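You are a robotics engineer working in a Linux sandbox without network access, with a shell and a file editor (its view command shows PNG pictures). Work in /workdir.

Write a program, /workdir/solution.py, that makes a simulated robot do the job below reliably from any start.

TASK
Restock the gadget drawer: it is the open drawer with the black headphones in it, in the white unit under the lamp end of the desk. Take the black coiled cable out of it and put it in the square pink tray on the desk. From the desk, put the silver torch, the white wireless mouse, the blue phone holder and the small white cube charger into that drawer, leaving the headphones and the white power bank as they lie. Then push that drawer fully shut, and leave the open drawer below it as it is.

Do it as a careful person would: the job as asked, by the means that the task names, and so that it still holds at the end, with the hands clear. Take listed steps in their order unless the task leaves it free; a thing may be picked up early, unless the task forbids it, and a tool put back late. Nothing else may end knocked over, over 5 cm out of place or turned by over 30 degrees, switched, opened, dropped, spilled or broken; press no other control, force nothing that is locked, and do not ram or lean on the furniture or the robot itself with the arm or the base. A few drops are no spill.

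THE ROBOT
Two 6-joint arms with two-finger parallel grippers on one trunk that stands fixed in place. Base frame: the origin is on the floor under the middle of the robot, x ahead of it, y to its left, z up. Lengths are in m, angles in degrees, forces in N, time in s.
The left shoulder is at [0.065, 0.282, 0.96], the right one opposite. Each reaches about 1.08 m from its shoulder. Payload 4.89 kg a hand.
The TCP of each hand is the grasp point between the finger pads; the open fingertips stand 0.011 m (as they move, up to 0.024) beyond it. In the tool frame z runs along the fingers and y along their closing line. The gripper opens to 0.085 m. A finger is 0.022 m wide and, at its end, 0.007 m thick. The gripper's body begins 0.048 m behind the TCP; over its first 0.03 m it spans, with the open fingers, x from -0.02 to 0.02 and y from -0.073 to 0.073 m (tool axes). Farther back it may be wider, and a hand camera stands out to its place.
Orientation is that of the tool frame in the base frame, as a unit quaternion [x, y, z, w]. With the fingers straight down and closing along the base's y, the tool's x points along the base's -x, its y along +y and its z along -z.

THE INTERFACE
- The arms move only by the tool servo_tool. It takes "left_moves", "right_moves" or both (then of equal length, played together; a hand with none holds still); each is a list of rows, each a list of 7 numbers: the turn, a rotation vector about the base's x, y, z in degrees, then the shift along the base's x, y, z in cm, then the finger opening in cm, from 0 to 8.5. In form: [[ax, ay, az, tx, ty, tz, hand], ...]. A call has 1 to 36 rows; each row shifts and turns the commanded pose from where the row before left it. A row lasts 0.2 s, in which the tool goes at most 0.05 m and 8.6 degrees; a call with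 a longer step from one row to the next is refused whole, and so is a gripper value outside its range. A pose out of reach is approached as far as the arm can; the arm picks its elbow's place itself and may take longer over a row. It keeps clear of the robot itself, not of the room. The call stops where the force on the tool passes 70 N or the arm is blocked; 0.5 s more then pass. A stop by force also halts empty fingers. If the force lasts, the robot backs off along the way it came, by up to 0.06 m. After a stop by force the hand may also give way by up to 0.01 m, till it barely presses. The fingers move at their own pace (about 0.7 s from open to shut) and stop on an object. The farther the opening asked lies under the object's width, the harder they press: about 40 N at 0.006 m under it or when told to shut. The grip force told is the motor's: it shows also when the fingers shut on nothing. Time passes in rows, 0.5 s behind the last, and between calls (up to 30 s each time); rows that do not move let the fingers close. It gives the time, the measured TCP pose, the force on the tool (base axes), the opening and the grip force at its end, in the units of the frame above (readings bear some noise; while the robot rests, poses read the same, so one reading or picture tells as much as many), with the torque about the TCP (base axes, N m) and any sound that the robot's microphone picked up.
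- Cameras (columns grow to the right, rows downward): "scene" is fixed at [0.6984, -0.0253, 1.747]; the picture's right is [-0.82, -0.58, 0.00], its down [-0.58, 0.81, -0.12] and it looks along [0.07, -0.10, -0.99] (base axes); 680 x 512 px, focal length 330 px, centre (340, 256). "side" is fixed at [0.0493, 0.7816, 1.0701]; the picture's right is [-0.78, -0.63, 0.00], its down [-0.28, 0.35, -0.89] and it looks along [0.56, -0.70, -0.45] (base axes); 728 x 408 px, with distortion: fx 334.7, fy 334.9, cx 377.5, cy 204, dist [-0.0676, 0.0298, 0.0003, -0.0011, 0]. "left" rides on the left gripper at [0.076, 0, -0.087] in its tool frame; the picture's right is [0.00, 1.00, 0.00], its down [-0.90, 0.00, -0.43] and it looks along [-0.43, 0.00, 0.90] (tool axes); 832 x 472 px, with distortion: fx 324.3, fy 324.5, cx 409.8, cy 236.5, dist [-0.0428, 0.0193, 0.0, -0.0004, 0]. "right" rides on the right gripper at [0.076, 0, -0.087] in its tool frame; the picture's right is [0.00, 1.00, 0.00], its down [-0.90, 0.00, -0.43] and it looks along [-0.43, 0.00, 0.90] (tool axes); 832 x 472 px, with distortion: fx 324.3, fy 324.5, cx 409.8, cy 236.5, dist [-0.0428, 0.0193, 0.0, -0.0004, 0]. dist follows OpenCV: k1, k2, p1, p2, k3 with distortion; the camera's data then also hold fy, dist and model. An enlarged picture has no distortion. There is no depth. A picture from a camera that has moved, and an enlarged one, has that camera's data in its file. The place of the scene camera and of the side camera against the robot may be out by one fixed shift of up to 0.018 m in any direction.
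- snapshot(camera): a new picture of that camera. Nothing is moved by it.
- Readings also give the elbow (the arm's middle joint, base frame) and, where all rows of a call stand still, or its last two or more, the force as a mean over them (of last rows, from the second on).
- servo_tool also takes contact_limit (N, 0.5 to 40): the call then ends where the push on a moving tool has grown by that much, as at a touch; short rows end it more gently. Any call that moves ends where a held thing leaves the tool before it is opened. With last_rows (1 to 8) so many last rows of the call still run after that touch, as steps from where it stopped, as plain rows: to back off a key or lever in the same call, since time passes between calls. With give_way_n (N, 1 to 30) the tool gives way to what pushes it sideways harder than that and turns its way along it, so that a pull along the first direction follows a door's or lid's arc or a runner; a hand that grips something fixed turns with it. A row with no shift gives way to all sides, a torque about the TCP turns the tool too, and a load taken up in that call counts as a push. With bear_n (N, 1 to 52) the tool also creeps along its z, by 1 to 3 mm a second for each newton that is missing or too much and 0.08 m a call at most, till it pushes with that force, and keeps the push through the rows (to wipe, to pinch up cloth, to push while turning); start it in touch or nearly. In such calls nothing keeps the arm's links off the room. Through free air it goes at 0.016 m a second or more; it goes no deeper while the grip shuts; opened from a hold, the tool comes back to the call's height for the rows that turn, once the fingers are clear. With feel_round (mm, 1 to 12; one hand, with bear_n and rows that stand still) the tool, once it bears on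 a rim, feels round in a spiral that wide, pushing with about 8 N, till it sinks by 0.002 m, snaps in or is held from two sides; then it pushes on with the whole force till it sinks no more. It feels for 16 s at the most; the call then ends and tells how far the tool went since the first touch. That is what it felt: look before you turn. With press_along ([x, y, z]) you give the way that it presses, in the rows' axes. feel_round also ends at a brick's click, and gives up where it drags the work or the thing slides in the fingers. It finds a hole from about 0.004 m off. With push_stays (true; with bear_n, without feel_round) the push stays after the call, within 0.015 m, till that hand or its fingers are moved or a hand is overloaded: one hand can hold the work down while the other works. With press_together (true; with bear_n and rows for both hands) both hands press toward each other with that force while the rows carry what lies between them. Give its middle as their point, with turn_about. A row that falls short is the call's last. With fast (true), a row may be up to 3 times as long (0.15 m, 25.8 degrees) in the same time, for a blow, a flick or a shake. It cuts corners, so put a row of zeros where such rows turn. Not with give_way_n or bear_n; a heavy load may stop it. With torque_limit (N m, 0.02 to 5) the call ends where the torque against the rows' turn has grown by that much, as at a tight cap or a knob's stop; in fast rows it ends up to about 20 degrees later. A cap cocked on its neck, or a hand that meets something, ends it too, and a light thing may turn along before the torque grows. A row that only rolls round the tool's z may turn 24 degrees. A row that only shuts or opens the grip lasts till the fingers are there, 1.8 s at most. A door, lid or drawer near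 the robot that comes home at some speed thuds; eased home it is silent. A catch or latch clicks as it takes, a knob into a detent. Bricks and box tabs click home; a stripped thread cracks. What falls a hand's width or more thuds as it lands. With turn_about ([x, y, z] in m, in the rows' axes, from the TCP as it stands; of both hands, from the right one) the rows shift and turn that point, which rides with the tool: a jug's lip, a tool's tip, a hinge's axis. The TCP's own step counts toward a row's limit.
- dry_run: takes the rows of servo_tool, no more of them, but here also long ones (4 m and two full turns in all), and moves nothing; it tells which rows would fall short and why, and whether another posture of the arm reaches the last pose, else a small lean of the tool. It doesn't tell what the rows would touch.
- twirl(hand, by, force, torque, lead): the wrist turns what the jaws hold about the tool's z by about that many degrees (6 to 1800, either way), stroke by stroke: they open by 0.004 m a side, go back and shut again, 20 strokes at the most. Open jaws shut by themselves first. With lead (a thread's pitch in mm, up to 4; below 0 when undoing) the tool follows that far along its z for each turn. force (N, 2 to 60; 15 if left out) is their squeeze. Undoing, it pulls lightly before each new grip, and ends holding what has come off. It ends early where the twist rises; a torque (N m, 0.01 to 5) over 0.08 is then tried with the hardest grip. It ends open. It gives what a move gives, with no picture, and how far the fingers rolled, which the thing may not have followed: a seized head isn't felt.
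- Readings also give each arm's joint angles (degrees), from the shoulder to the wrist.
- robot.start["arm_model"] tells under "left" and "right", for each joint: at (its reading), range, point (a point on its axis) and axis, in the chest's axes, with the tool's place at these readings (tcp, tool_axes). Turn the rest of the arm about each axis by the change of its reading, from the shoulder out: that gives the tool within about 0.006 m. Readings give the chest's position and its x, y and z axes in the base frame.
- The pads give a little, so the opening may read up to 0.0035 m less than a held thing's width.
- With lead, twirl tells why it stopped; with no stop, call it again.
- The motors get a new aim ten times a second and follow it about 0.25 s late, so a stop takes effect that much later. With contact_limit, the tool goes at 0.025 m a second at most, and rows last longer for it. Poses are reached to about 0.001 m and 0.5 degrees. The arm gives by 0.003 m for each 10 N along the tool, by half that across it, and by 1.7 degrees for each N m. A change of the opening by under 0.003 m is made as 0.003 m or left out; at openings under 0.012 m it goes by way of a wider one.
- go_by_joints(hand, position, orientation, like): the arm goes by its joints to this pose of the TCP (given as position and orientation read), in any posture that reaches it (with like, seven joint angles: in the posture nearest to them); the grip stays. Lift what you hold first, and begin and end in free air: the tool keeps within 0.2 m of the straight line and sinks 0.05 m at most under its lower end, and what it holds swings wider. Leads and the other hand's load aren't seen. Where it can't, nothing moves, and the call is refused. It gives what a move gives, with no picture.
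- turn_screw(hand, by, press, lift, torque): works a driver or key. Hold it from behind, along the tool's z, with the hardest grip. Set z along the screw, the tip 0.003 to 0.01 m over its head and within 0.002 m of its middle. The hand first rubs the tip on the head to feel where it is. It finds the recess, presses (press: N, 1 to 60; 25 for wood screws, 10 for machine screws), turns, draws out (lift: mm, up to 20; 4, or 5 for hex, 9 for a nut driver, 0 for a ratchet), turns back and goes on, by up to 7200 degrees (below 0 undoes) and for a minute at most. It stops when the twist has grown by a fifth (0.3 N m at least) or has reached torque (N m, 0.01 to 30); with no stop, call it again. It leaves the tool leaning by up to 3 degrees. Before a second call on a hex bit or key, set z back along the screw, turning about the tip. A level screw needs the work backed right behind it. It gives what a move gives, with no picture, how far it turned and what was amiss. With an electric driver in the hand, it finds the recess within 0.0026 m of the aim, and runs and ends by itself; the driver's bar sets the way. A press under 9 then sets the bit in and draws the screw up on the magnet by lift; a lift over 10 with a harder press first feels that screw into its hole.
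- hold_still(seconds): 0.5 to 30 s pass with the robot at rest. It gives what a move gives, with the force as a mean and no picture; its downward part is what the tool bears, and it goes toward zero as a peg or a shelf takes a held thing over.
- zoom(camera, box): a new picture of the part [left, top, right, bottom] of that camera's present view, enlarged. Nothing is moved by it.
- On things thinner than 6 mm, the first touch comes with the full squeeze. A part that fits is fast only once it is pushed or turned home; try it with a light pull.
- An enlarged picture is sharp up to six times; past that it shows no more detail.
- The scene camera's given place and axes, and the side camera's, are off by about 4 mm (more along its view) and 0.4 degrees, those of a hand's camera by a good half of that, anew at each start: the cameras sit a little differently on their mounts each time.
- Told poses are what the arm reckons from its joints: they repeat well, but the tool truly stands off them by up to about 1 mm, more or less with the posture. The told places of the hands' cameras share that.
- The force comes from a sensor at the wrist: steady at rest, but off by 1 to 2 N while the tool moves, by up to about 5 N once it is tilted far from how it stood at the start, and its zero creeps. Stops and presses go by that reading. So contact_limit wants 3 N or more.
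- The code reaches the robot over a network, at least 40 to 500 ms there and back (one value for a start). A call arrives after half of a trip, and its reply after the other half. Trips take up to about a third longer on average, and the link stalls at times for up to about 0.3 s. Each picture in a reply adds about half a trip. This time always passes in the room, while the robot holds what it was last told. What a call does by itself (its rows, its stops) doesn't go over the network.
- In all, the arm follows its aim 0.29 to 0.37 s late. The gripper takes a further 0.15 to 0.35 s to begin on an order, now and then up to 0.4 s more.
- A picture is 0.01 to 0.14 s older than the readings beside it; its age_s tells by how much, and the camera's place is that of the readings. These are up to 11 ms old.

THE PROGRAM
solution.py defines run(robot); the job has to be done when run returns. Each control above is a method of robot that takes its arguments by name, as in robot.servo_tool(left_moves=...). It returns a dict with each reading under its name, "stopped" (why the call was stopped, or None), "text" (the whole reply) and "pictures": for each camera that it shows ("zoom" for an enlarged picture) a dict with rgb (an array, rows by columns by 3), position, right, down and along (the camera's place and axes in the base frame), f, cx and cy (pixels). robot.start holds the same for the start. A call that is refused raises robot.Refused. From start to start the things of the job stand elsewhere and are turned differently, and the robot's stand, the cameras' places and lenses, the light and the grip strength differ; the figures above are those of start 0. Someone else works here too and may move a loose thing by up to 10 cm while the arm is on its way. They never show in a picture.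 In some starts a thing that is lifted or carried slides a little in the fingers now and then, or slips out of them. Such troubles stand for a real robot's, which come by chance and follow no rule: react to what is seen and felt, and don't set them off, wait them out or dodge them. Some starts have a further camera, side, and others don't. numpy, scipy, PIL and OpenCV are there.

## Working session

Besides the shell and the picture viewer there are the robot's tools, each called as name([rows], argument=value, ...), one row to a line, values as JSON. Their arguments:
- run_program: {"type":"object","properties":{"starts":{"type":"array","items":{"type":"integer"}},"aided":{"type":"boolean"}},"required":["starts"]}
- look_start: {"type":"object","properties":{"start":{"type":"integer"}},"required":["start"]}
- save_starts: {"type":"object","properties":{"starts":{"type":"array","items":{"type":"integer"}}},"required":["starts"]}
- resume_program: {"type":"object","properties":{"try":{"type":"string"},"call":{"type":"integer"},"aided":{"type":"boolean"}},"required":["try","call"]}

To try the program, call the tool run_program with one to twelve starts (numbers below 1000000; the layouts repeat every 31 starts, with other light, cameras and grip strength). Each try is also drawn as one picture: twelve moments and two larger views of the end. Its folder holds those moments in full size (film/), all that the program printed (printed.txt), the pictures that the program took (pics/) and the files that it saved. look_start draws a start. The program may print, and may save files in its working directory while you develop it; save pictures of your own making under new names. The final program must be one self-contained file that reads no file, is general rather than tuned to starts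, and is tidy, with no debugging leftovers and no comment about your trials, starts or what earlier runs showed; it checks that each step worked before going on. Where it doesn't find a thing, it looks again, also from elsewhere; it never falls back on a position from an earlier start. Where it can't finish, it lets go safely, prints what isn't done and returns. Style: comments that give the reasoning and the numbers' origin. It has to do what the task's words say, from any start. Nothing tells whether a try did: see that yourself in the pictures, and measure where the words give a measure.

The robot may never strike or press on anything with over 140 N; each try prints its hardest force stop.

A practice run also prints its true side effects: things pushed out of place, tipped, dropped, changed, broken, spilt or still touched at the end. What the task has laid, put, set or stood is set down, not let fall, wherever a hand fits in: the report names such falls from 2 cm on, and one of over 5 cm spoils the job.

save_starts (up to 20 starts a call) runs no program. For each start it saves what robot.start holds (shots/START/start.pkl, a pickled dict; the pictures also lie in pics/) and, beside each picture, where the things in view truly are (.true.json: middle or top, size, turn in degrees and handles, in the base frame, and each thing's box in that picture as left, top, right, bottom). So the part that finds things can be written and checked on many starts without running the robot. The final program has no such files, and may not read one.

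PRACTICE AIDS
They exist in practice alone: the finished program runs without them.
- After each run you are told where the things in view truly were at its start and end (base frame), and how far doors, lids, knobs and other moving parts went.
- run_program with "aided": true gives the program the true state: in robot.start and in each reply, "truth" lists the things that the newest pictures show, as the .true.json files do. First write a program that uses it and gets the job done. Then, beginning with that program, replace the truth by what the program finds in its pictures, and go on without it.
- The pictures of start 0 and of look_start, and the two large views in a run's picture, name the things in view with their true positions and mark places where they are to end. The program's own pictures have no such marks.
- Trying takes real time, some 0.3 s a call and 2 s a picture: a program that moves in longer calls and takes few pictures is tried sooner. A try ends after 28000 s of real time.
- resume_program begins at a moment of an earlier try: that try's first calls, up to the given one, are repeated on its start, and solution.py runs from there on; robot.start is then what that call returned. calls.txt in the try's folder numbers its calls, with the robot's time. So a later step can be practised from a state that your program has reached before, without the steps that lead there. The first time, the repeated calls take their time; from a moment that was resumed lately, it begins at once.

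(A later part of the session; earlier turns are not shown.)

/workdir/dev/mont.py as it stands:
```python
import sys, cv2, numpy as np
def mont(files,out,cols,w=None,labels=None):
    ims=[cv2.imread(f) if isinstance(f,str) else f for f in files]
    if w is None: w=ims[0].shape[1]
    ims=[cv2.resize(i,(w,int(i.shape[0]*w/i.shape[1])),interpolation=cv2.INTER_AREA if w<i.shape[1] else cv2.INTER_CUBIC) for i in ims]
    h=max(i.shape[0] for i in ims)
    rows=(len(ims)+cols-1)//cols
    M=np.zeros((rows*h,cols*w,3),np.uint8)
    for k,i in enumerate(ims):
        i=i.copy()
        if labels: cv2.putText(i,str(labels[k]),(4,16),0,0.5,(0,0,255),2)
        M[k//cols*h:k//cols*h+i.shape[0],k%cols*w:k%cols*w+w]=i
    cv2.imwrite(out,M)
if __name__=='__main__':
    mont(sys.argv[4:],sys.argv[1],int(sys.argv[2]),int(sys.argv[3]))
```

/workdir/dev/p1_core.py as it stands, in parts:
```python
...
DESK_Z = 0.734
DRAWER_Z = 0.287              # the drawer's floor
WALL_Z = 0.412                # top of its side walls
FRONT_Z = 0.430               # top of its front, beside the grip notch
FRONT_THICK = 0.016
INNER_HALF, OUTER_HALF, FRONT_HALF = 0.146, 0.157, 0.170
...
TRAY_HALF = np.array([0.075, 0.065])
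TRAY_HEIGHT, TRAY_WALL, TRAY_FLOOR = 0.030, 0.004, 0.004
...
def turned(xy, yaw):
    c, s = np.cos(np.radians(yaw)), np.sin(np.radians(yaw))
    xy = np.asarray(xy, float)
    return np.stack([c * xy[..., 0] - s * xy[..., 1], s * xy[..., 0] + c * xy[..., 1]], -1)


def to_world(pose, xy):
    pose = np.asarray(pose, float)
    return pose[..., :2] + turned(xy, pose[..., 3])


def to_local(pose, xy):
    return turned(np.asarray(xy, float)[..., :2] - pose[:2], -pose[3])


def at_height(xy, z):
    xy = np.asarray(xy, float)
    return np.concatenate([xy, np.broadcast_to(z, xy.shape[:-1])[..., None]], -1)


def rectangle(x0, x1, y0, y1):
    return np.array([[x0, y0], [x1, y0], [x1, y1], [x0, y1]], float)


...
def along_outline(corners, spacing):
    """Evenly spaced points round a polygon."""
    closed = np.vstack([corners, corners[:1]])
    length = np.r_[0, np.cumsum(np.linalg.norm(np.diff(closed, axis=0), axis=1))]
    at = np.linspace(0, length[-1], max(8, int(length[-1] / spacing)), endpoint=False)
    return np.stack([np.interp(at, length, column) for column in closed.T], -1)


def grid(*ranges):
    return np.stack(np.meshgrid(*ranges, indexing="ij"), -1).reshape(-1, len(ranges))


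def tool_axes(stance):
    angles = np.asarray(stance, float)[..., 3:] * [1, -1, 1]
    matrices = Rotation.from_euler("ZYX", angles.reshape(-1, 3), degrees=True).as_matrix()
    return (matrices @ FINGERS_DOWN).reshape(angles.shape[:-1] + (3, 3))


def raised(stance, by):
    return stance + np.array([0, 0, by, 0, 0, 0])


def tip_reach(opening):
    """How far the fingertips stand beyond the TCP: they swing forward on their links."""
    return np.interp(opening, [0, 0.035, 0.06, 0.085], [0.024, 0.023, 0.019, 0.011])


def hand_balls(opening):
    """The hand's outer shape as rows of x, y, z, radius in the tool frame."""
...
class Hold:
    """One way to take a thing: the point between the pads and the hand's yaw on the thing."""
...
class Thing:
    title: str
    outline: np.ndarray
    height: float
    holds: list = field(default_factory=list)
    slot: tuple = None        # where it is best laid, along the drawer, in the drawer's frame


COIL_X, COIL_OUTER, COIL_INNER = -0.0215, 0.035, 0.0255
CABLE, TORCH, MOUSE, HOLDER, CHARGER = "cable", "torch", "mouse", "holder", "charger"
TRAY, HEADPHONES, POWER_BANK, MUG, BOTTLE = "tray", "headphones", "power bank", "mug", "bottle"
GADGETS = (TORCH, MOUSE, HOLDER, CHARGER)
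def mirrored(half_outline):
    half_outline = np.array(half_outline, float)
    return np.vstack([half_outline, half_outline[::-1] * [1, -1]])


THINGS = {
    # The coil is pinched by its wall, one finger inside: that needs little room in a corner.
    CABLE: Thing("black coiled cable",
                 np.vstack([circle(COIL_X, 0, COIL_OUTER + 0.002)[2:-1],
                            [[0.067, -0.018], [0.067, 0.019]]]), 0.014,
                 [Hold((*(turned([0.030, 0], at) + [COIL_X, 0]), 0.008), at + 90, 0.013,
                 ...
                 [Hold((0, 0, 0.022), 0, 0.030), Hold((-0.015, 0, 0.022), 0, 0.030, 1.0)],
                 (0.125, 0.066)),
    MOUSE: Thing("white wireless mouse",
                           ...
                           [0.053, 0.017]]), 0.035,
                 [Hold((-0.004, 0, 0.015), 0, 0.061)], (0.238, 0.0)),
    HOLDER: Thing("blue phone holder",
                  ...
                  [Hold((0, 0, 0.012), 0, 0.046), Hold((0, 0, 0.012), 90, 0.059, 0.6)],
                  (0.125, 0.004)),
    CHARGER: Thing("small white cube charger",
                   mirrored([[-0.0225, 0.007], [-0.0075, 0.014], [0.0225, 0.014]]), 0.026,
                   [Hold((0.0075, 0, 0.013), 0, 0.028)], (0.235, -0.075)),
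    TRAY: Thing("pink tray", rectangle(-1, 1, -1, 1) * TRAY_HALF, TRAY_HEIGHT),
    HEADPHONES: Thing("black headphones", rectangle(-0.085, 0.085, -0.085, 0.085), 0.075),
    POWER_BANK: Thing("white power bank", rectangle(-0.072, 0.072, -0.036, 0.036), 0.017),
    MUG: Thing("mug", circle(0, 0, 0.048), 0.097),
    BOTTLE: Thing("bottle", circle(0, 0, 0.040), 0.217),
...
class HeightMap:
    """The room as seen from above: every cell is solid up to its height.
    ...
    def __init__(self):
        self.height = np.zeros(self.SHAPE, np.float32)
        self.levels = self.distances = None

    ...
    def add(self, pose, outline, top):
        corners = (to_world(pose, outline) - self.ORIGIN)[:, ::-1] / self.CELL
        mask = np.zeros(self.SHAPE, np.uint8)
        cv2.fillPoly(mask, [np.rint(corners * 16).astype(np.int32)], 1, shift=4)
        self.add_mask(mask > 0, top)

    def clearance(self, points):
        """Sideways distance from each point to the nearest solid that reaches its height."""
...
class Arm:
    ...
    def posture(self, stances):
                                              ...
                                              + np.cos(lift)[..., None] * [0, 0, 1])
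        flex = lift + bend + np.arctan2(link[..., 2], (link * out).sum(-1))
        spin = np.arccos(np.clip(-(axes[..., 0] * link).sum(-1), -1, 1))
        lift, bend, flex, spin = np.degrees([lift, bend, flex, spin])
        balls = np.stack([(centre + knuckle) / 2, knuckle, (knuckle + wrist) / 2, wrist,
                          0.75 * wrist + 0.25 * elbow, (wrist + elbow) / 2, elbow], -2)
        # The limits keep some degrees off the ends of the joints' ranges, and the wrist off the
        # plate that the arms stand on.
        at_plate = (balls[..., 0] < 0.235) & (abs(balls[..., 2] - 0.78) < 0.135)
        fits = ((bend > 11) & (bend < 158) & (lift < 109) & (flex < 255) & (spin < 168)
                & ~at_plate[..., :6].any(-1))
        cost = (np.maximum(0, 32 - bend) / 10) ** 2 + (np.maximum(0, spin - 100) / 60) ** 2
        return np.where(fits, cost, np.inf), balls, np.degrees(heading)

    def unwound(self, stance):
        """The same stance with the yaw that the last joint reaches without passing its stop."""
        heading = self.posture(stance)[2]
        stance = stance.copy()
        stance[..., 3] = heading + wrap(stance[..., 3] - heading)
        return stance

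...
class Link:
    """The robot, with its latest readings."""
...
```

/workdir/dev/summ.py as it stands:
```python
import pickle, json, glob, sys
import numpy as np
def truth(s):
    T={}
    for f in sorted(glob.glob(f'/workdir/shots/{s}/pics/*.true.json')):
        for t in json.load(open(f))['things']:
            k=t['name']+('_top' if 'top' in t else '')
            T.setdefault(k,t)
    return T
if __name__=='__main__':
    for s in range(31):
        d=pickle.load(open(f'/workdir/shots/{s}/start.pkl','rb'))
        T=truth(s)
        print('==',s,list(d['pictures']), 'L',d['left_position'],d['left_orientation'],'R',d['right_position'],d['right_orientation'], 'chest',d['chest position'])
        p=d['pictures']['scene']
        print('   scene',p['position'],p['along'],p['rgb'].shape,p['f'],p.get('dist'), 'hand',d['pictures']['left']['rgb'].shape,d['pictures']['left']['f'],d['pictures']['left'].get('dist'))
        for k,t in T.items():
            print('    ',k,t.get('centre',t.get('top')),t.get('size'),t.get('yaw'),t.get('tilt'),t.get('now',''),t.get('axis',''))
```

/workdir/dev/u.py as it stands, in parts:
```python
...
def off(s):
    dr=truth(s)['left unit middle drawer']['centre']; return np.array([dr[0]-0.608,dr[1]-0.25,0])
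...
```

```bash
cd /workdir; df -h . | tail -1; cat dev/t_ik.py; python3 - <<'E'
import sys; sys.path.insert(0,'dev')
from u import *
for s in range(31):
    T=truth(s); o=off(s)
    def f(n):
        t=T.get(n)
        return 'none              ' if t is None else '%.3f %6.3f %4d'%(t['centre'][0]-o[0],t['centre'][1]-o[1],t['yaw'])
    print('%2d'%s,np.round(o[:2],2),'|',' | '.join(f(n) for n in ['coiled cable','torch','white wireless mouse','blue phone holder','small white charger']))
print(sorted({k for s in range(31) for k in truth(s)}))
E
cat runs/008_start0/printed.txt | tail -60
```

```text
/dev/vda        252G  1.7G   80G   3% /
import sys; sys.path.insert(0,'/workdir/dev')
from p1_core import *
import pickle
class R: start=pickle.load(open('/workdir/shots/0/start.pkl','rb'))
L=Link(R); a=Arm('left',L); b=Arm('right',L)
for x in (a,b): print(x.shoulder,x.upper,x.fore,x.offset,x.wrist,x.tool,x.stance, x.posture(x.stance)[1][-1], x.reading('elbow'))
for s in [(0.303,.15,.46,0,0,0),(0.314,.25,.46,0,0,0),(0.341,.35,.46,0,0,0),(0.247,.15,.46,0,-15,0),(0.253,.25,.46,0,-15,0),(0.285,.35,.46,0,-15,0),(0.179,.15,.46,0,-30,0),(0.186,.25,.46,0,-30,0),(0.219,.35,.46,0,-30,0),(0.275,.15,.46,0,15,0),(0.31,.25,.46,0,15,0),(0.371,.35,.46,0,15,0),(0.147,.15,.385,0,15,0),(0.12,.15,.385,0,0,0),(0.12,.25,.385,0,-15,0),(0.12,.35,.385,0,-30,0),(0.298,.25,.62,0,0,0),(0.303,.25,.603,0,0,0)]:
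    c,B,h=a.posture(np.array(s,float)); print(s,c,B[[1,3,4,5]][:,[0,2]].round(3).tolist())
 0 [0. 0.] | 0.413  0.305 -104 | 0.834 -0.460   18 | 0.976 -0.226  101 | 0.863  0.039    4 | 0.949  0.114  153
 1 [ 0.   -0.05] | 0.431  0.267  -11 | 0.797 -0.329  150 | 0.791 -0.206  174 | 0.779  0.087 -169 | 0.764 -0.046  179
 2 [-0.1  0. ] | 0.519  0.314 -140 | 0.818 -0.430 -156 | 0.815 -0.200  -90 | 0.795  0.041  -95 | 0.998 -0.019   24
 3 [-0.05  0.05] | 0.530  0.340  152 | 0.816 -0.285  104 | 0.957 -0.391  -74 | 0.783  0.073  131 | 0.990 -0.096   51
 4 [0. 0.] | 0.521  0.337  -91 | 0.899 -0.464  129 | 0.793 -0.297   75 | 0.811  0.105 -123 | 0.947  0.064 -171
 5 [-0.05 -0.05] | 0.468  0.329    5 | 0.874 -0.388  -38 | 0.815 -0.200  -90 | 0.792  0.046 -151 | 0.918  0.053  166
 6 [-0.05  0.05] | 0.517  0.307   42 | 0.984 -0.243  -96 | 0.815 -0.200  -90 | 0.830  0.091    4 | 1.006  0.045   -2
 7 [0. 0.] | 0.462  0.308  -99 | 0.878 -0.368  140 | 0.815 -0.200  -90 | 0.863  0.093  109 | 0.757 -0.024  -23
 8 [-0.05  0.  ] | 0.485  0.343  -29 | 0.807 -0.493  151 | 0.931 -0.320  144 | 0.838  0.054   87 | 0.908  0.120   89
 9 [ 0.   -0.05] | 0.491  0.324 -108 | 0.857 -0.428 -118 | 0.899 -0.266   34 | 0.877  0.110 -178 | 0.995 -0.098 -105
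10 [0.   0.05] | 0.497  0.286 -113 | 0.875 -0.426  152 | 0.782 -0.307  171 | 0.889  0.107  -12 | 0.764 -0.067 -127
11 [0. 0.] | 0.423  0.296 -134 | 0.852 -0.404  -64 | 0.907 -0.248  160 | 0.778  0.097 -159 | 0.859  0.112   48
12 [-0.05 -0.05] | 0.424  0.289 -139 | 0.806 -0.515 -129 | 0.828 -0.328   21 | 0.840  0.099  109 | 0.979  0.106  163
13 [0.05 0.05] | 0.412  0.337  -91 | 0.877 -0.476   93 | 0.844 -0.306   36 | 0.877  0.066   47 | 0.939  0.266  -75
14 [-0.05  0.05] | 0.513  0.317   32 | 0.887 -0.514  -33 | 0.832 -0.238   67 | 0.869  0.107  -41 | 0.762  0.212 -126
15 [-0.05 -0.05] | 0.474  0.345 -147 | 0.848 -0.243   35 | 0.772 -0.404   80 | 0.802  0.073   20 | 0.763 -0.017  106
16 [0.   0.05] | 0.500  0.289  -38 | 0.941 -0.277  -49 | 0.791 -0.235  -43 | 0.761  0.036   86 | 0.837  0.074  -23
17 [0. 0.] | 0.419  0.317 -153 | 0.879 -0.472  -30 | 0.778 -0.235   75 | 0.786  0.085  -10 | 0.948  0.116  -97
18 [ 0.   -0.05] | 0.470  0.330  -40 | 0.946 -0.332   67 | 0.789 -0.343  147 | 0.779  0.054   57 | 0.930  0.097  136
19 [0.   0.05] | 0.441  0.275   25 | 0.840 -0.495  169 | 0.815 -0.200  -90 | 0.859  0.061   90 | 0.934  0.043 -157
20 [-0.05  0.  ] | 0.532  0.295  125 | 0.915 -0.530  -33 | 0.788 -0.221  -82 | 0.776  0.097  167 | 0.873  0.095  -29
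21 [ 0.   -0.05] | 0.485  0.313  -68 | 0.902 -0.487   22 | 0.890 -0.293 -119 | 0.765  0.045  -45 | 0.999  0.039 -155
22 [0. 0.] | 0.479  0.346 -160 | 0.830 -0.413 -111 | 0.787 -0.236  109 | 0.782  0.051  -41 | 0.986 -0.100 -106
23 [-0.05  0.05] | 0.467  0.308   62 | 0.861 -0.454   -5 | 0.815 -0.200  -90 | 0.841  0.098   16 | 0.958  0.081 -158
24 [-0.05  0.05] | 0.492  0.326   64 | 0.871 -0.384  105 | 0.935 -0.199  -10 | 0.775  0.067   72 | 0.879  0.098 -150
25 [0.   0.05] | 0.410  0.331   29 | 0.922 -0.264  -65 | 0.771 -0.205   96 | 0.989  0.061   39 | 0.881  0.116   61
26 [-0.05 -0.05] | 0.437  0.278  166 | 0.881 -0.366 -129 | 0.815 -0.200  -90 | 0.969  0.085   75 | 0.758  0.110  149
27 [0. 0.] | 0.518  0.321  -96 | 0.810 -0.386  -18 | 0.848 -0.221  -51 | 0.992  0.067  -69 | 0.813  0.080  -72
28 [ 0.   -0.05] | 0.481  0.316 -180 | 0.864 -0.400  112 | 0.815 -0.200  -90 | 0.790  0.047 -136 | 0.951  0.080   61
29 [0. 0.] | 0.465  0.293  -94 | 0.960 -0.418  -89 | 0.797 -0.279  -97 | 0.861  0.040   90 | 0.963  0.114 -161
30 [0. 0.] | 0.549  0.288   96 | 0.809 -0.371  172 | 0.897 -0.264 -140 | 0.812  0.045  -64 | 0.989 -0.151 -149
['blue phone holder', 'coiled cable', 'inside of the left unit middle drawer_top', 'left unit middle drawer', 'lid', 'marker pen', 'mug', 'pink tray', 'pink tray_top', 'rechargeable battery', 'small white charger', 'sticky notes', 'torch', 'water bottle', 'white wireless mouse', 'wireless mouse scroll wheel']
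right go [ 0.83 -0.3   0.8 ] -> [0.8305, -0.2988, 0.7999] None clock 37.5 [] real 1.54 q [-0.9, 50.1, 0.0, 69.0, 119.1, 90.3, -1.0]
    T {'name': 'torch', 'centre': [0.83, -0.298, 0.795], 'size': [0.167, 0.044, 0.044], 'yaw': 0.0, 'tilt': 0, 'foot_top_z': [0.772, 0.817]}
   F [0.3, -0.4, -2.0] [0.06, 0.08, 0.01] 0.0296
right go [ 0.83 -0.3   0.75] -> [0.8308, -0.3, 0.7615] stopped in row 13 (right hand): the force on the tool changed by as much as was asked; the commanded pose now lies on the row's line, as far along as the tool got clock 40.7 [] real 3.2 q [-1.1, 52.8, 0.0, 70.3, 123.5, 90.0, -0.7]
    T {'name': 'torch', 'centre': [0.83, -0.299, 0.756], 'size': [0.167, 0.044, 0.044], 'yaw': -1.0, 'tilt': 0, 'foot_top_z': [0.734, 0.778]}
   F [-0.4, -0.4, 0.6] [0.05, -0.02, 0.0] 0.0296
  grip 5 0.0505 0.1 [0.3, -0.4, 0.3] None 42.1
    T {'name': 'torch', 'centre': [0.83, -0.299, 0.756], 'size': [0.167, 0.044, 0.044], 'yaw': -1.0, 'tilt': 0, 'foot_top_z': [0.734, 0.778]}
   F [0.3, -0.4, 0.3] [0.05, 0.08, 0.01] 0.0505
right go [ 0.83 -0.3   0.86] -> [0.8298, -0.3004, 0.8595] None clock 43.5 [] real 0.93 q [-1.1, 46.2, 0.0, 66.8, 112.9, 89.9, -0.8]
    T {'name': 'torch', 'centre': [0.83, -0.299, 0.756], 'size': [0.167, 0.044, 0.044], 'yaw': -1.0, 'tilt': 0, 'foot_top_z': [0.734, 0.778]}
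   F [-0.5, 0.2, -0.2] [-0.02, -0.07, 0.0] 0.0505
right go [ 0.6 -0.4  1. ] -> [0.6004, -0.3997, 1.0] None clock 51.4 [] real 1.42 q [-12.2, 7.7, 0.0, 103.2, 111.1, 89.9, -12.3]
  grip 0 0.0 30.0 [-0.8, 0.4, -0.5] None 52.9
left go [0.45 0.25 0.55] -> [0.4498, 0.2496, 0.5495] None clock 55.4 [] real 2.11 q [4.5, 55.5, 0.0, 121.9, 162.5, 88.8, 4.2]
left go [0.3  0.25 0.47] -> [0.3001, 0.25, 0.4706] None clock 56.9 [] real 1.39 q [6.6, 74.3, 0.0, 134.0, 193.6, 88.3, 6.3]
    T {'name': 'left unit middle drawer', 'centre': [0.608, 0.25, 0.331], 'now': 0.41}
    T {'name': 'left unit second drawer', 'centre': [0.617, 0.25, 0.179], 'now': 0.4013}
   F [-0.3, 0.2, -0.5] [0.01, -0.02, 0.02] 0.0
left go [0.3  0.25 0.39] -> [0.2999, 0.2499, 0.3896] None clock 58.6 [] real 1.54 q [8.3, 94.8, 0.0, 126.9, 221.5, 90.1, 8.6]
left go [0.345 0.25  0.39 ] -> [0.3278, 0.2496, 0.389] stopped in row 10 (left hand): the force on the tool changed by as much as was asked; the commanded pose now lies on the row's line, as far along as the tool got clock 61.1 [] real 2.24 q [7.6, 92.1, 0.0, 124.9, 217.0, 90.1, 7.9]
    T {'name': 'left unit middle drawer', 'centre': [0.611, 0.25, 0.331], 'now': 0.4065}
    T {'name': 'left unit second drawer', 'centre': [0.617, 0.25, 0.179], 'now': 0.4013}
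   F [-0.3, 0.1, -1.2] [-0.01, -0.05, 0.01] 0.0
left go [0.4  0.25 0.39] -> [0.3986, 0.2508, 0.3905] None clock 63.5 [] real 4.41 q [5.7, 86.6, 0.0, 119.2, 205.8, 89.7, 5.4]
   F [-3.6, -1.1, 0.2]
left go [0.5  0.25 0.39] -> [0.5004, 0.2496, 0.3905] None clock 66.4 [] real 4.5 q [4.5, 82.1, 0.0, 108.0, 190.1, 89.7, 4.4]
   F [-3.2, 1.4, -0.7]
left go [0.6  0.25 0.39] -> [0.6012, 0.2497, 0.3906] None clock 69.0 [] real 4.34 q [4.0, 81.5, 0.0, 93.9, 175.3, 90.4, 3.8]
   F [-3.5, 0.8, 3.4]
    T {'name': 'left unit middle drawer', 'centre': [0.88, 0.25, 0.331], 'now': 0.1378}
    T {'name': 'left unit second drawer', 'centre': [0.617, 0.25, 0.179], 'now': 0.4013}
   F [-3.5, 0.8, 3.4] [-0.1, -0.12, -0.02] 0.0
left go [0.55 0.25 0.39] -> [0.55, 0.2498, 0.3887] None clock 70.4 [] real 1.58 q [4.2, 81.5, 0.0, 101.2, 182.6, 90.1, 4.1]
left go [0.55 0.25 0.36] -> [0.5492, 0.2502, 0.3601] None clock 72.4 [] real 1.85 q [6.2, 108.3, 0.0, 92.6, 245.9, 94.3, 4.6]
left go [0.69 0.25 0.36] -> [0.6895, 0.2502, 0.3594] None clock 76.1 [] real 5.01 q [4.4, 104.7, 0.0, 77.1, 226.5, 93.0, 3.2]
    T {'name': 'left unit middle drawer', 'centre': [0.982, 0.25, 0.331], 'now': 0.0356}
    T {'name': 'left unit second drawer', 'centre': [0.617, 0.25, 0.179], 'now': 0.4013}
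   F [-4.2, 0.7, -2.2] [-0.16, -0.34, -0.1] 0.0
left go [0.76 0.25 0.36] -> [0.7253, 0.2499, 0.3599] stopped in row 13 (left hand): the force on the tool changed by as much as was asked; the commanded pose now lies on the row's line, as far along as the tool got clock 79.3 [] real 3.98 q [4.1, 104.7, 0.0, 71.9, 221.5, 92.8, 3.0]
    T {'name': 'left unit middle drawer', 'centre': [1.018, 0.25, 0.331], 'now': -0.0}
    T {'name': 'left unit second drawer', 'centre': [0.617, 0.25, 0.179], 'now': 0.4013}
   F [-2.2, 1.1, -1.0] [-0.16, -0.25, -0.1] 0.0
right_gripper_width: 0.0505
right_gripper_force: 0.0
right_joint angles: [-12.2, 7.8, 0.0, 103.0, 110.8, 90.0, -12.3]
right_elbow: [0.118, -0.4249, 1.381]
left joints allow a turn about the tool's z of: [170.0, -170.0]
chest position: [-0.0001, 0.0, 0.96]
chest axes: [[1.0, -0.0001, 0.0], [0.0001, 1.0, 0.0], [0.0, 0.0, 1.0]]
heard: thud
stopped in row 13 (left hand): the force on the tool changed by as much as was asked; the commanded pose now lies on the row's line, as far along as the tool got
left go [0.6  0.25 0.42] -> [0.6002, 0.2498, 0.4204] None clock 81.5 [] real 2.02 q [5.4, 98.4, 0.0, 97.5, 240.9, 93.8, 4.0]
    T {'name': 'left unit middle drawer', 'centre': [1.018, 0.25, 0.331], 'now': 0.0}
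    T {'name': 'left unit second drawer', 'centre': [0.617, 0.25, 0.179], 'now': 0.4013}
   F [0.0, 1.3, -1.9] [-0.15, -0.21, -0.12] 0.0
left go [0.55 0.25 0.6 ] -> [0.5492, 0.2499, 0.6003] None clock 83.8 [] real 1.91 q [4.2, 50.9, 0.0, 118.7, 169.5, 90.1, 4.0]
    T {'name': 'left unit middle drawer', 'centre': [1.018, 0.25, 0.331], 'now': 0.0}
    T {'name': 'left unit second drawer', 'centre': [0.617, 0.25, 0.179], 'now': 0.4013}
   F [-0.3, -0.1, -0.9] [0.03, -0.05, -0.01] 0.0
```

```bash
cd /workdir; python3 dev/mont.py v/a.png 3 640 runs/003_start0/pics/002_left.png runs/003_start0/pics/004_left.png runs/003_start0/pics/007_left.png $(ls runs/008_start0/pics/*_left.png | sed -n '2p;4p;6p;8p;9p;10p')
```

```text
(no output)
```

View /workdir/v/a.png

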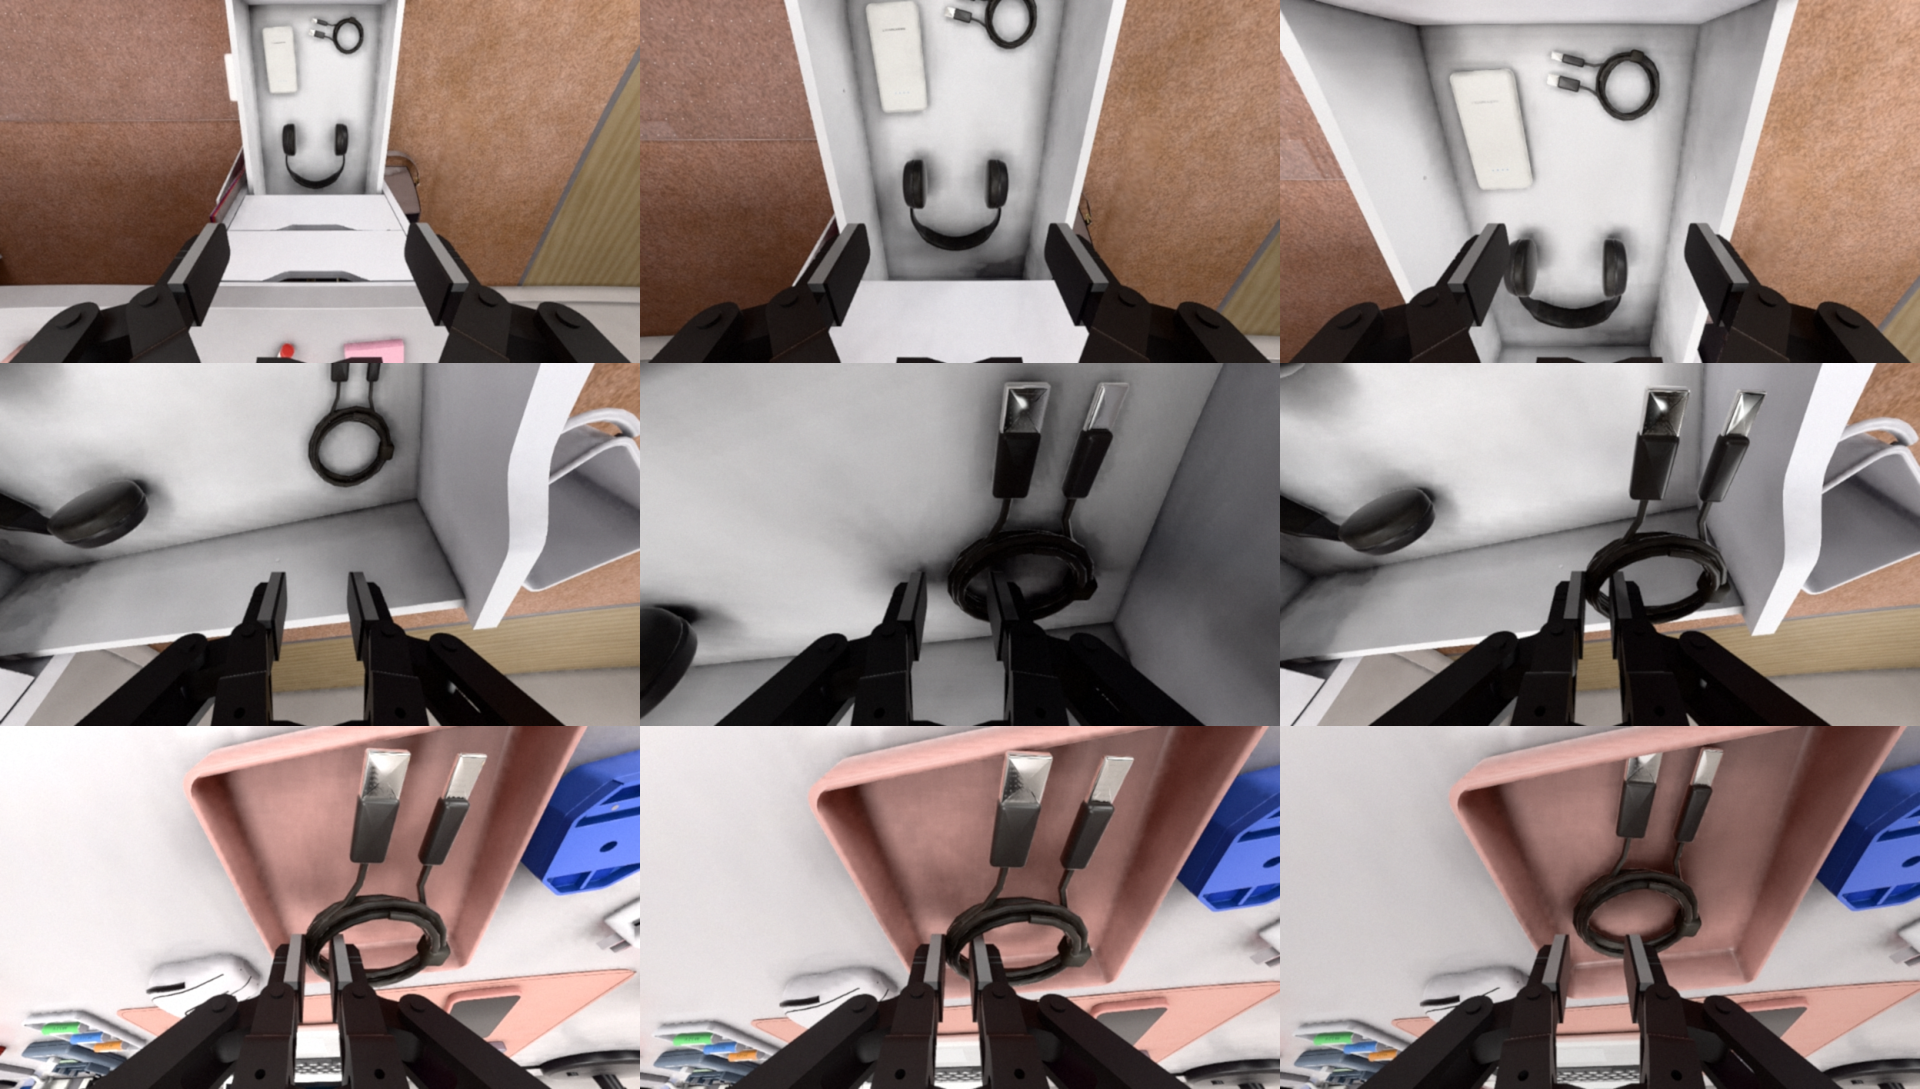

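```bash
cd /workdir; python3 - <<'E'
import re
p='dev/p1_core.py'; s=open(p).read()
s=s.replace('''        at_plate = (balls[..., 0] < 0.235) & (abs(balls[..., 2] - 0.78) < 0.135)
        fits = ((bend > 11) & (bend < 158) & (lift < 109) & (flex < 255) & (spin < 168)
                & ~at_plate[..., :6].any(-1))''','''        at_plate = ((balls[..., 0] < np.interp(balls[..., 2], [0.64, 0.70], [0.16, 0.235]))
                    & (abs(balls[..., 2] - 0.78) < 0.135))
        fits = ((bend > 11) & (bend < 158) & (lift < 109) & (flex < 255) & (spin < 168)
                & ~at_plate[..., :4].any(-1))''')
s=s.replace('''    holds: list = field(default_factory=list)
    slot: tuple = None        # where it is best laid, along the drawer, in the drawer's frame
''','''    holds: list = field(default_factory=list)
    slot: tuple = None        # where it is best laid, along the drawer, in the drawer's frame
    most_roll: float = 0.0    # of the hand, with the upper fingertip still low on its side
''')
s=s.replace('''                 (0.125, 0.066)),''','''                 (0.125, 0.066), 21),''')
s=s.replace('''(0.238, 0.0)),''','''(0.238, 0.0), 14),''')
s=s.replace('''                  (0.125, 0.004)),''','''                  (0.125, 0.004), 7),''')
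s=s.replace('''                   [Hold((0.0075, 0, 0.013), 0, 0.028)], (0.235, -0.075)),''','''                   [Hold((0.0075, 0, 0.013), 0, 0.028), Hold((0, 0, 0.013), 90, 0.045, 2.5)],
                   (0.235, -0.075), 14),''')
s=s.replace('''    HEADPHONES: Thing("black headphones", rectangle(-0.085, 0.085, -0.085, 0.085), 0.075),''','''    HEADPHONES: Thing("black headphones",
                      mirrored([[0.0, 0.0], [0.0, 0.048], [-0.092, 0.048], [-0.092, 0.086],
                                [0.04, 0.086], [0.095, 0.03]]), 0.075),''')
s=s.replace('''        self.height = np.zeros(self.SHAPE, np.float32)
''','''        self.height = np.full(self.SHAPE, DRAWER_Z, np.float32)      # no hand goes any lower
''')
s=s.replace('''def tip_reach(opening):''','''def backed(stance, by):
    """The stance drawn back along the fingers."""
    stance = np.array(stance, float)
    stance[..., :3] -= np.asarray(by)[..., None] * tool_axes(stance)[..., 2]
    return stance


def tip_reach(opening):''')
open(p,'w').write(s)
E
cat > dev/p3_plan.py <<'E'


# ----------------------------------------------------------------------------------------------
# Planning: how to take a thing, where to lay it, and the way between
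# ----------------------------------------------------------------------------------------------
HOVER = 0.12                  # from here the hand's camera sees all of the thing under it
TIP_GAP = 0.004               # left under the fingertips: twice the error of heights and poses
LEAST_ROOM = 0.002            # one cell of the height map
RELEASE = 0.012               # the fingers open by this much to let go


class Room:
    """What the pictures have shown so far."""

    def __init__(self):
        self.drawer = None    # the drawer's frame
        self.desk = None      # the same axes, at the desk's edge
        self.poses = {}
        self.clutter = np.zeros(HeightMap.SHAPE, np.float32)      # heights of all other things

    def heights(self, without=None):
        world = HeightMap()
        np.maximum(world.height, self.clutter, out=world.height)
        world.add(self.desk, rectangle(0, 1, -2, 2), DESK_Z)
        world.add(self.drawer, rectangle(0, FRONT_THICK, -FRONT_HALF, FRONT_HALF), FRONT_Z)
        for side in (-1, 1):
            world.add(self.drawer, rectangle(0, 1, side * INNER_HALF, side * OUTER_HALF), WALL_Z)
        for name, pose in self.poses.items():
            thing = THINGS[name]
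            if name == TRAY:
                inner = thing.outline - np.sign(thing.outline) * TRAY_WALL
                world.add(pose, np.vstack([thing.outline, thing.outline[:1], inner, inner[:1]]),
                          pose[2] + thing.height)
            elif name != without:
                world.add(pose, thing.outline, pose[2] + thing.height)
        return world

    def is_home(self, name):
        """Whether the thing was last seen lying wholly on the floor of its place."""
        pose = self.poses.get(name)
        if pose is None:
            return False
        outline = to_world(pose, THINGS[name].outline)
        if name == CABLE:
            inside = abs(to_local(self.poses[TRAY], outline)) < TRAY_HALF
            return inside.all() and pose[2] < DESK_Z + 2 * TRAY_FLOOR
        x, y = to_local(self.drawer, outline).T
        return pose[2] < DRAWER_Z + 0.005 and x.min() > 0 and abs(y).max() < OUTER_HALF


def tightness(room):
    """Cost of little clearance: none from 12 mm on, well over what the cameras may be out by."""
    return np.where(room < LEAST_ROOM, np.inf, (np.maximum(0, 0.012 - room) / 0.004) ** 2)


@dataclass
class Grasp:
    name: str
    pose: np.ndarray          # of the thing when the hand has this stance
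    stance: np.ndarray
    width: float
    opening: float
    cost: float

    @property
    def level(self):
        """The stance without its roll: the pads stand the thing square between them."""
        return self.stance * [1, 1, 1, 1, 1, 0]

    def stances_for(self, poses):
        """The stances that bring the held thing to these poses."""
        poses = np.asarray(poses, float)
        stances = np.tile(self.level, poses.shape[:-1] + (1,))
        stances[..., :2] = to_world(poses, to_local(self.pose, self.stance))
        stances[..., 2:4] += poses[..., 2:4] - self.pose[2:4]
        return stances

    @property
    def load(self):
        """The thing's outline in the tool frame, as high as the fingertips."""
        outline = to_world(self.pose, along_outline(THINGS[self.name].outline, 0.008))
        return (at_height(outline, self.pose[2] + TIP_GAP) - self.stance[:3]) @ tool_axes(self.level)


def grasps(arm, name, pose, world, each=3):
    """The best few ways to take the thing by each hold and from each side, cheapest first."""
    thing, found = THINGS[name], []
    rolls = np.arange(-thing.most_roll, thing.most_roll + 1, 7)
    for hold, flip in itertools.product(thing.holds, (0, 180)):
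        angles = grid([pose[3] + hold.turn + flip], np.arange(-35, 36, 7), rolls)
        point = np.r_[to_world(pose, hold.point[:2]), pose[2] + hold.point[2]]
        aims = np.c_[np.tile(point, (len(angles), 1)), angles]
        up = tool_axes(aims)[:, 2]
        options = []
        for spare in (0.024, 0.017, 0.011):
            opening = min(hold.width + spare, 0.085)
            tips = np.vstack([hand_balls(opening), hand_balls(hold.width)])[:, :3]
            lowest = hold.point[2] + (up @ tips.T).min(1)
            stances = backed(aims, (lowest - TIP_GAP) / up[:, 2])
            way_in = [backed(stances, by) for by in (0, 0.015, 0.03, HOVER)]
            cost, room = arm.room(world, np.stack(way_in + [raised(stances, 0.04)]), opening)
            cost = (cost.max(0) + tightness(room.min(0)) + tightness(spare / 2) + hold.cost
                    + (angles[:, 1] / 25) ** 2 + (angles[:, 2] / 8) ** 2)
            options.append((cost, stances, np.full(len(cost), opening)))
        cost, stances, opening = map(np.concatenate, zip(*options))
        pitches = set()
        for k in np.argsort(cost)[:np.isfinite(cost).sum()]:
            # Other pitches matter later, in reaching the place where the thing is laid.
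            if all(abs(stances[k, 4] - pitch) > 10 for pitch in pitches) and len(pitches) < each:
                pitches.add(stances[k, 4])
                found.append(Grasp(name, pose, stances[k], hold.width, opening[k], cost[k]))
    return sorted(found, key=lambda grasp: grasp.cost)


def free_poses(name, frame, local, world, cost, most=400):
    """Of poses given in a frame, those where the thing has room, with their costs."""
    poses = np.c_[to_world(frame, local[:, :2]), np.full(len(local), frame[2]),
                  local[:, 2] + frame[3]]
    outline = along_outline(THINGS[name].outline, 0.008)
    points = to_world(poses[:, None], np.vstack([outline, outline[::3] / 2]))
    room = world.clearance(at_height(points, frame[2] + TRAY_FLOOR / 2)).min(1)
    cost = cost + tightness(room) - 20 * np.minimum(room, 0.025)
    best = np.argsort(cost)[:min(most, np.isfinite(cost).sum())]
    return poses[best], cost[best]


def home_poses(name, room, world):
    if name == CABLE:
        steps = np.arange(-0.02, 0.0201, 0.002)
        local = grid(steps, steps, np.arange(0, 360, 6.0))
        tray = room.poses[TRAY] + [0, 0, TRAY_FLOOR, 0]
        return free_poses(name, tray, local, world, 0.0, 1200)
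    # Lying along the drawer's travel, the torch cannot roll when the drawer is pushed.
    local = grid(np.arange(0.04, 0.32, 0.006), np.arange(-0.12, 0.121, 0.006), [0, 90, 180, 270])
    cost = (np.linalg.norm(local[:, :2] - THINGS[name].slot, axis=1) / 0.04
            + (local[:, 2] % 180 > 0) * {TORCH: 5.0, MOUSE: 1.0}.get(name, 0.0))
    return free_poses(name, room.drawer, local, world, cost, 1200)


def relay_poses(name, room, world, arms):
    """Free places on the desk where one arm can lay the thing for the other."""
    local = grid(np.arange(0.03, 0.26, 0.01), np.arange(-0.55, 0.1, 0.01), np.arange(0, 360, 20.0))
    outline = turned(THINGS[name].outline, local[:, 2:])
    local = local[local[:, 0] + outline[..., 0].min(1) > 0.012]          # all of it on the desk
    places = to_world(room.desk, local[:, :2])
    reach = np.max([np.linalg.norm(places - arm.shoulder[:2], axis=1) for arm in arms], 0)
    return free_poses(name, room.desk, local, world, np.maximum(0, reach - 0.85) / 0.04, 1200)


def placings(arm, grasp, targets, world):
    """Cost of laying the held thing at each of the target poses."""
    poses, cost = targets
    stances = grasp.stances_for(poses)
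    posture, room = arm.room(world, np.stack([stances, raised(stances, 0.07)]),
                             grasp.width + RELEASE)
    return cost + posture.max(0) + tightness(room.min(0))


def routes(arm, room, start, goal):
    """Ways from one stance to another, the lowest first: up, across and down.

    The hand leaves and enters the drawer in a shaft far enough out for the wrist to pass the
    desk's edge, and crosses the edge over the drawer, so a load is never over the floor.
    """
    start, goal = arm.unwound(start), arm.unwound(goal)
    over_walls = FRONT_Z + 0.09

    def at(stance, z, xy=None):
        return np.r_[stance[:2] if xy is None else xy, z, stance[3:]]

    low = [stance[2] < DESK_Z for stance in (start, goal)]
    if all(low):
        yield [start, goal]
        yield [start, at(start, max(start[2], over_walls)), at(goal, max(goal[2], over_walls)), goal]
    for level, out in itertools.product((0.85, 0.92, 1.02), (0.16, 0.21, 0.12)):
        legs = []
        for stance, is_low in zip((start, goal), low):
            if is_low:
                shaft = to_world(room.desk, [-out, 0.0])
                z = max(stance[2], over_walls)
                legs.append([stance, at(stance, z), at(stance, z, shaft), at(stance, level, shaft)])
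            else:
                rise = max(0.0, level - stance[2])
                legs.append([stance, backed(stance, rise / -tool_axes(stance)[2, 2])])
        a, b = legs[0][-1], legs[1][-1]
        gate = []
        if any(low) and not all(low):
            y = to_local(room.desk, b if low[0] else a)[1]
            gate = [np.r_[to_world(room.desk, [0.0, np.clip(y, -0.08, 0.08)]), (a + b)[2:] / 2]]
        yield legs[0] + gate + legs[1][::-1]
        # Drawn back and upright, the hand can turn where a leaning one is short of reach.
        middle = (a + b) / 2 * [1, 1, 1, 1, 0, 0]
        middle[:2] += 0.15 * (arm.shoulder - middle[:3])[:2]
        yield legs[0] + [middle] + legs[1][::-1]


def is_clear(arm, world, path, opening, load=None):
    """Whether all of a path is in reach, with 15 mm round the hand once it is on its way."""
    stances = [path[0]]
    for a, b in zip(path, path[1:]):
        count = 1 + int(np.linalg.norm(b[:3] - a[:3]) / 0.015 + np.abs(b - a)[3:].sum() / 6)
        stances += list(np.linspace(a, b, count + 1)[1:])
    stances = np.array(stances)
    cost, room = arm.room(world, stances, opening, load, headroom=0.0)
    _, wide = arm.room(world, stances, opening, load, headroom=0.015)
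    at_ends = np.any([np.linalg.norm(stances[:, :2] - end[:2], axis=1) < 0.04
                      for end in (path[0], path[-1])], 0)
    return np.isfinite(cost).all() and np.where(at_ends, room > 0, wide > 0.015).all()
E
cat > dev/t_plan.py <<'E'
import sys,time; sys.path.insert(0,'/workdir/dev')
import pickle
exec(open('/workdir/dev/p1_core.py').read()); exec(open('/workdir/dev/p3_plan.py').read())
from u import truth, off
N={CABLE:'coiled cable',TORCH:'torch',MOUSE:'white wireless mouse',HOLDER:'blue phone holder',CHARGER:'small white charger',TRAY:'pink tray',MUG:'mug',BOTTLE:'water bottle'}
def make(s):
    class R: start=pickle.load(open(f'/workdir/shots/{s}/start.pkl','rb'))
    L=Link(R); arms=Arm('left',L),Arm('right',L)
    T=truth(s); o=off(s); room=Room(); o4=np.r_[o,0]
    room.drawer=np.array([.34,.25,DRAWER_Z,0])+o4; room.desk=np.array([.74,.25,DESK_Z,0])+o4
    for k,n in N.items():
        t=T[n]; room.poses[k]=np.array([*t['centre'][:2],DRAWER_Z if k==CABLE else DESK_Z,t['yaw']+(90 if k==TRAY else 0)])
    room.poses[HEADPHONES]=np.array([.70,.25,DRAWER_Z,0])+o4; room.poses[POWER_BANK]=np.array([.47,.17,DRAWER_Z,3])+o4
    w=HeightMap()
    w.add(np.array([.87,.19,0,-20])+o4,rectangle(-.07,.07,-.012,.012),DESK_Z+.03)
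    w.add(np.array([.84,.33,0,8])+o4,rectangle(-.04,.04,-.04,.04),DESK_Z+.03)
    w.add(np.array([1.085,-.45,0,0])+o4,rectangle(-.04,.04,-.06,.06),DESK_Z+.03)
    w.add(np.array([1.02,0,0,0])+o4,rectangle(0,.4,-.35,.2),DESK_Z+.004)
    room.clutter=w.height
    return arms,room
def best(arm,name,pose,room,targets,world,check=True):
    out=[]
    for g in grasps(arm,name,pose,world):
        if out and g.cost+targets[1][0]>min(o[0] for o in out): break
        c=placings(arm,g,targets,world)
        if len(c) and np.isfinite(c.min()): out.append((g.cost+c.min(),g,targets[0][c.argmin()]))
    out.sort(key=lambda o:o[0])
    for c,g,t in out:
        for i,p in enumerate(routes(arm,room,raised(g.stance,.05),raised(g.stances_for(t),.07))):
            if is_clear(arm,world,p,g.width,g.load): return c,g,t,i
    if out: print('      no route',arm.name,name,out[0][1].stance.round(3),out[0][1].stances_for(out[0][2]).round(3))
if __name__=='__main__':
  for s in (map(int,sys.argv[1:]) if sys.argv[1:] else range(31)):
    arms,room=make(s); print('==',s,off(s)[:2].round(2)); t0=time.time()
    for name in (CABLE,)+GADGETS:
        for hop in range(2):
            world=room.heights(name); tg=home_poses(name,room,world)
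            r=best(arms[0],name,room.poses[name],room,tg,world); a='L'
            if (r is None or r[0]>12) and hop==0 and name!=CABLE:
                tg=relay_poses(name,room,world,arms); r2=best(arms[1],name,room.poses[name],room,tg,world) if len(tg[0]) else None
                if r2 is not None: r=r2; a='R'
            if r is None: print('   ',name,'FAIL',len(tg[0]),room.poses[name].round(3)); break
            c,g,t,i=r
            print('    %-8s%s cost %.1f grasp %.1f'%(name,a,c,g.cost),g.stance[3:].round(),'open %.3f w %.3f'%(g.opening,g.width),'->',(t-np.r_[off(s),0]).round(3),'route',i)
            room.poses[name]=t
            if a=='L': break
    print('   time',round(time.time()-t0,1))
E
python3 dev/t_plan.py 0 1 2 13
```

```text
== 0 [0. 0.]
    cable   L cost 1.6 grasp 0.8 [46. -7. -0.] open 0.037 w 0.013 -> [ 0.867 -0.07   0.738 36.   ] route 0
    torch   R cost 0.8 grasp 0.0 [18.  0.  0.] open 0.054 w 0.030 -> [ 0.79   0.09   0.734 80.   ] route 0
    torch   L cost -0.4 grasp 0.0 [80.  0.  0.] open 0.054 w 0.030 -> [0.47  0.316 0.287 0.   ] route 0
    mouse   R cost 2.0 grasp 1.4 [101.   0.  -7.] open 0.085 w 0.061 -> [ 0.79   0.09   0.734 80.   ] route 0
    mouse   L cost 0.8 grasp 0.9 [260.   7.   7.] open 0.085 w 0.061 -> [  0.578   0.25    0.287 180.   ] route 0
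    holder  L cost 0.3 grasp 0.7 [274.   7.   0.] open 0.083 w 0.059 -> [  0.464   0.256   0.287 180.   ] route 0
    charger L cost 2.3 grasp 0.3 [333.  14.   0.] open 0.052 w 0.028 -> [5.72e-01 1.78e-01 2.87e-01 1.80e+02] route 0
   time 1.2Traceback (most recent call last):
  File "/workdir/dev/t_plan.py", line 34, in <module>
    arms,room=make(s); print('==',s,off(s)[:2].round(2)); t0=time.time()
              ~~~~^^^
  File "/workdir/dev/t_plan.py", line 12, in make
    t=T[n]; room.poses[k]=np.array([*t['centre'][:2],DRAWER_Z if k==CABLE else DESK_Z,t['yaw']+(90 if k==TRAY else 0)])
      ~^^^
KeyError: 'mug'
```

```bash
cd /workdir; python3 - <<'E'
p='dev/t_plan.py'; s=open(p).read()
s=s.replace("t=T[n]; room","t=T.get(n) or {'centre':np.array(truth(0)[n]['centre'])+o,'yaw':-90}; room")
s=s.replace("import pickle","import pickle, numpy; numpy.set_printoptions(suppress=True,linewidth=200)")
open(p,'w').write(s)
E
python3 dev/t_plan.py > v/plan.txt; grep -c . v/plan.txt; grep -B3 -E "FAIL|no route" v/plan.txt; awk '/==/{s=$0} /cost/{for(i=1;i<=NF;i++) if($i=="cost" && $(i+1)>4.5) print s, $0}' v/plan.txt; grep time v/plan.txt | sort | tail -2
```

```text
267
    charger L cost 3.6 grasp 2.3 [157. -14.   7.] open 0.052 w 0.028 -> [  0.584   0.136   0.287 270.   ] route 0
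   time 1.1
== 17 [0. 0.]
      no route left cable [  0.442   0.297   0.317  -3.    -14.     -0.   ] [  0.875  -0.038   0.768 474.    -14.     -0.   ]
    cable FAIL 1200 [   0.419    0.317    0.287 -153.   ]
--
    charger L cost 2.3 grasp 0.3 [30. 14.  0.] open 0.052 w 0.028 -> [  0.578   0.178   0.287 180.   ] route 0
   time 1.0
== 25 [0.   0.05]
      no route left cable [  0.41    0.347   0.317 209.     14.     -0.   ] [  0.908  -0.005   0.768 324.     14.     -0.   ]
    cable FAIL 1200 [ 0.41   0.381  0.287 29.   ]
== 1 [ 0.   -0.05]     mouse   L cost 6.7 grasp 5.8 [354.  14. -14.] open 0.085 w 0.061 -> [  0.584   0.25    0.287 180.   ] route 0
== 6 [-0.05  0.05]     torch   L cost 6.8 grasp 7.2 [220. -21.  14.] open 0.054 w 0.030 -> [  0.464   0.316   0.287 180.   ] route 0
== 10 [0.   0.05]     charger L cost 6.0 grasp 2.8 [53. 14. -7.] open 0.045 w 0.028 -> [  0.572   0.178   0.287 180.   ] route 0
== 13 [0.05 0.05]     charger L cost 5.7 grasp 1.2 [105.  -7.  -7.] open 0.052 w 0.028 -> [  0.584   0.142   0.287 270.   ] route 0
== 15 [-0.05 -0.05]     charger L cost 7.6 grasp 3.1 [376. -14.   0.] open 0.069 w 0.045 -> [0.536 0.364 0.287 0.   ] route 0
== 16 [0.   0.05]     mouse   L cost 5.1 grasp 0.3 [-43.  14.   0.] open 0.085 w 0.061 -> [0.59  0.238 0.287 0.   ] route 0
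== 17 [0. 0.]     mouse   L cost 10.4 grasp 2.0 [255.  28.   7.] open 0.085 w 0.061 -> [  0.53    0.334   0.287 270.   ] route 0
== 17 [0. 0.]     holder  L cost 4.8 grasp 0.0 [-10.   0.   0.] open 0.070 w 0.046 -> [ 0.632  0.25   0.287 90.   ] route 0
== 19 [0.   0.05]     charger L cost 6.3 grasp 4.3 [23. 21.  0.] open 0.039 w 0.028 -> [  0.578   0.178   0.287 180.   ] route 0
== 22 [0. 0.]     charger L cost 5.0 grasp 3.0 [380.  14.   0.] open 0.045 w 0.028 -> [  0.572   0.178   0.287 180.   ] route 0
== 23 [-0.05  0.05]     torch   L cost 6.8 grasp 7.3 [220. -21.  14.] open 0.054 w 0.030 -> [  0.464   0.316   0.287 180.   ] route 0
== 24 [-0.05  0.05]     mouse   L cost 9.5 grasp 3.5 [170. -28.   0.] open 0.078 w 0.061 -> [  0.554   0.25    0.287 180.   ] route 2
== 25 [0.   0.05]     mouse   L cost 8.3 grasp 0.1 [276.   7.   0.] open 0.085 w 0.061 -> [  0.53    0.334   0.287 270.   ] route 0
== 25 [0.   0.05]     holder  L cost 4.9 grasp 1.8 [309.  21.   0.] open 0.083 w 0.059 -> [ 0.59   0.25   0.287 90.   ] route 0
== 27 [0. 0.]     charger L cost 5.6 grasp 3.6 [ 18. -14.  -7.] open 0.069 w 0.045 -> [0.596 0.13  0.287 0.   ] route 0
== 28 [ 0.   -0.05]     mouse   L cost 5.2 grasp 4.3 [-90.  21.  14.] open 0.085 w 0.061 -> [0.59  0.244 0.287 0.   ] route 0
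== 28 [ 0.   -0.05]     charger L cost 6.3 grasp 4.2 [ 61.  14. -14.] open 0.052 w 0.028 -> [  0.584   0.136   0.287 270.   ] route 0
== 29 [0. 0.]     mouse   L cost 5.6 grasp 5.8 [-97.  21.  14.] open 0.085 w 0.061 -> [0.584 0.25  0.287 0.   ] route 0
== 30 [0. 0.]     charger R cost 5.3 grasp 5.8 [-59.   7.  14.] open 0.069 w 0.045 -> [  0.77    0.04    0.734 280.   ] route 0
   time 1.3
   time 1.6
```

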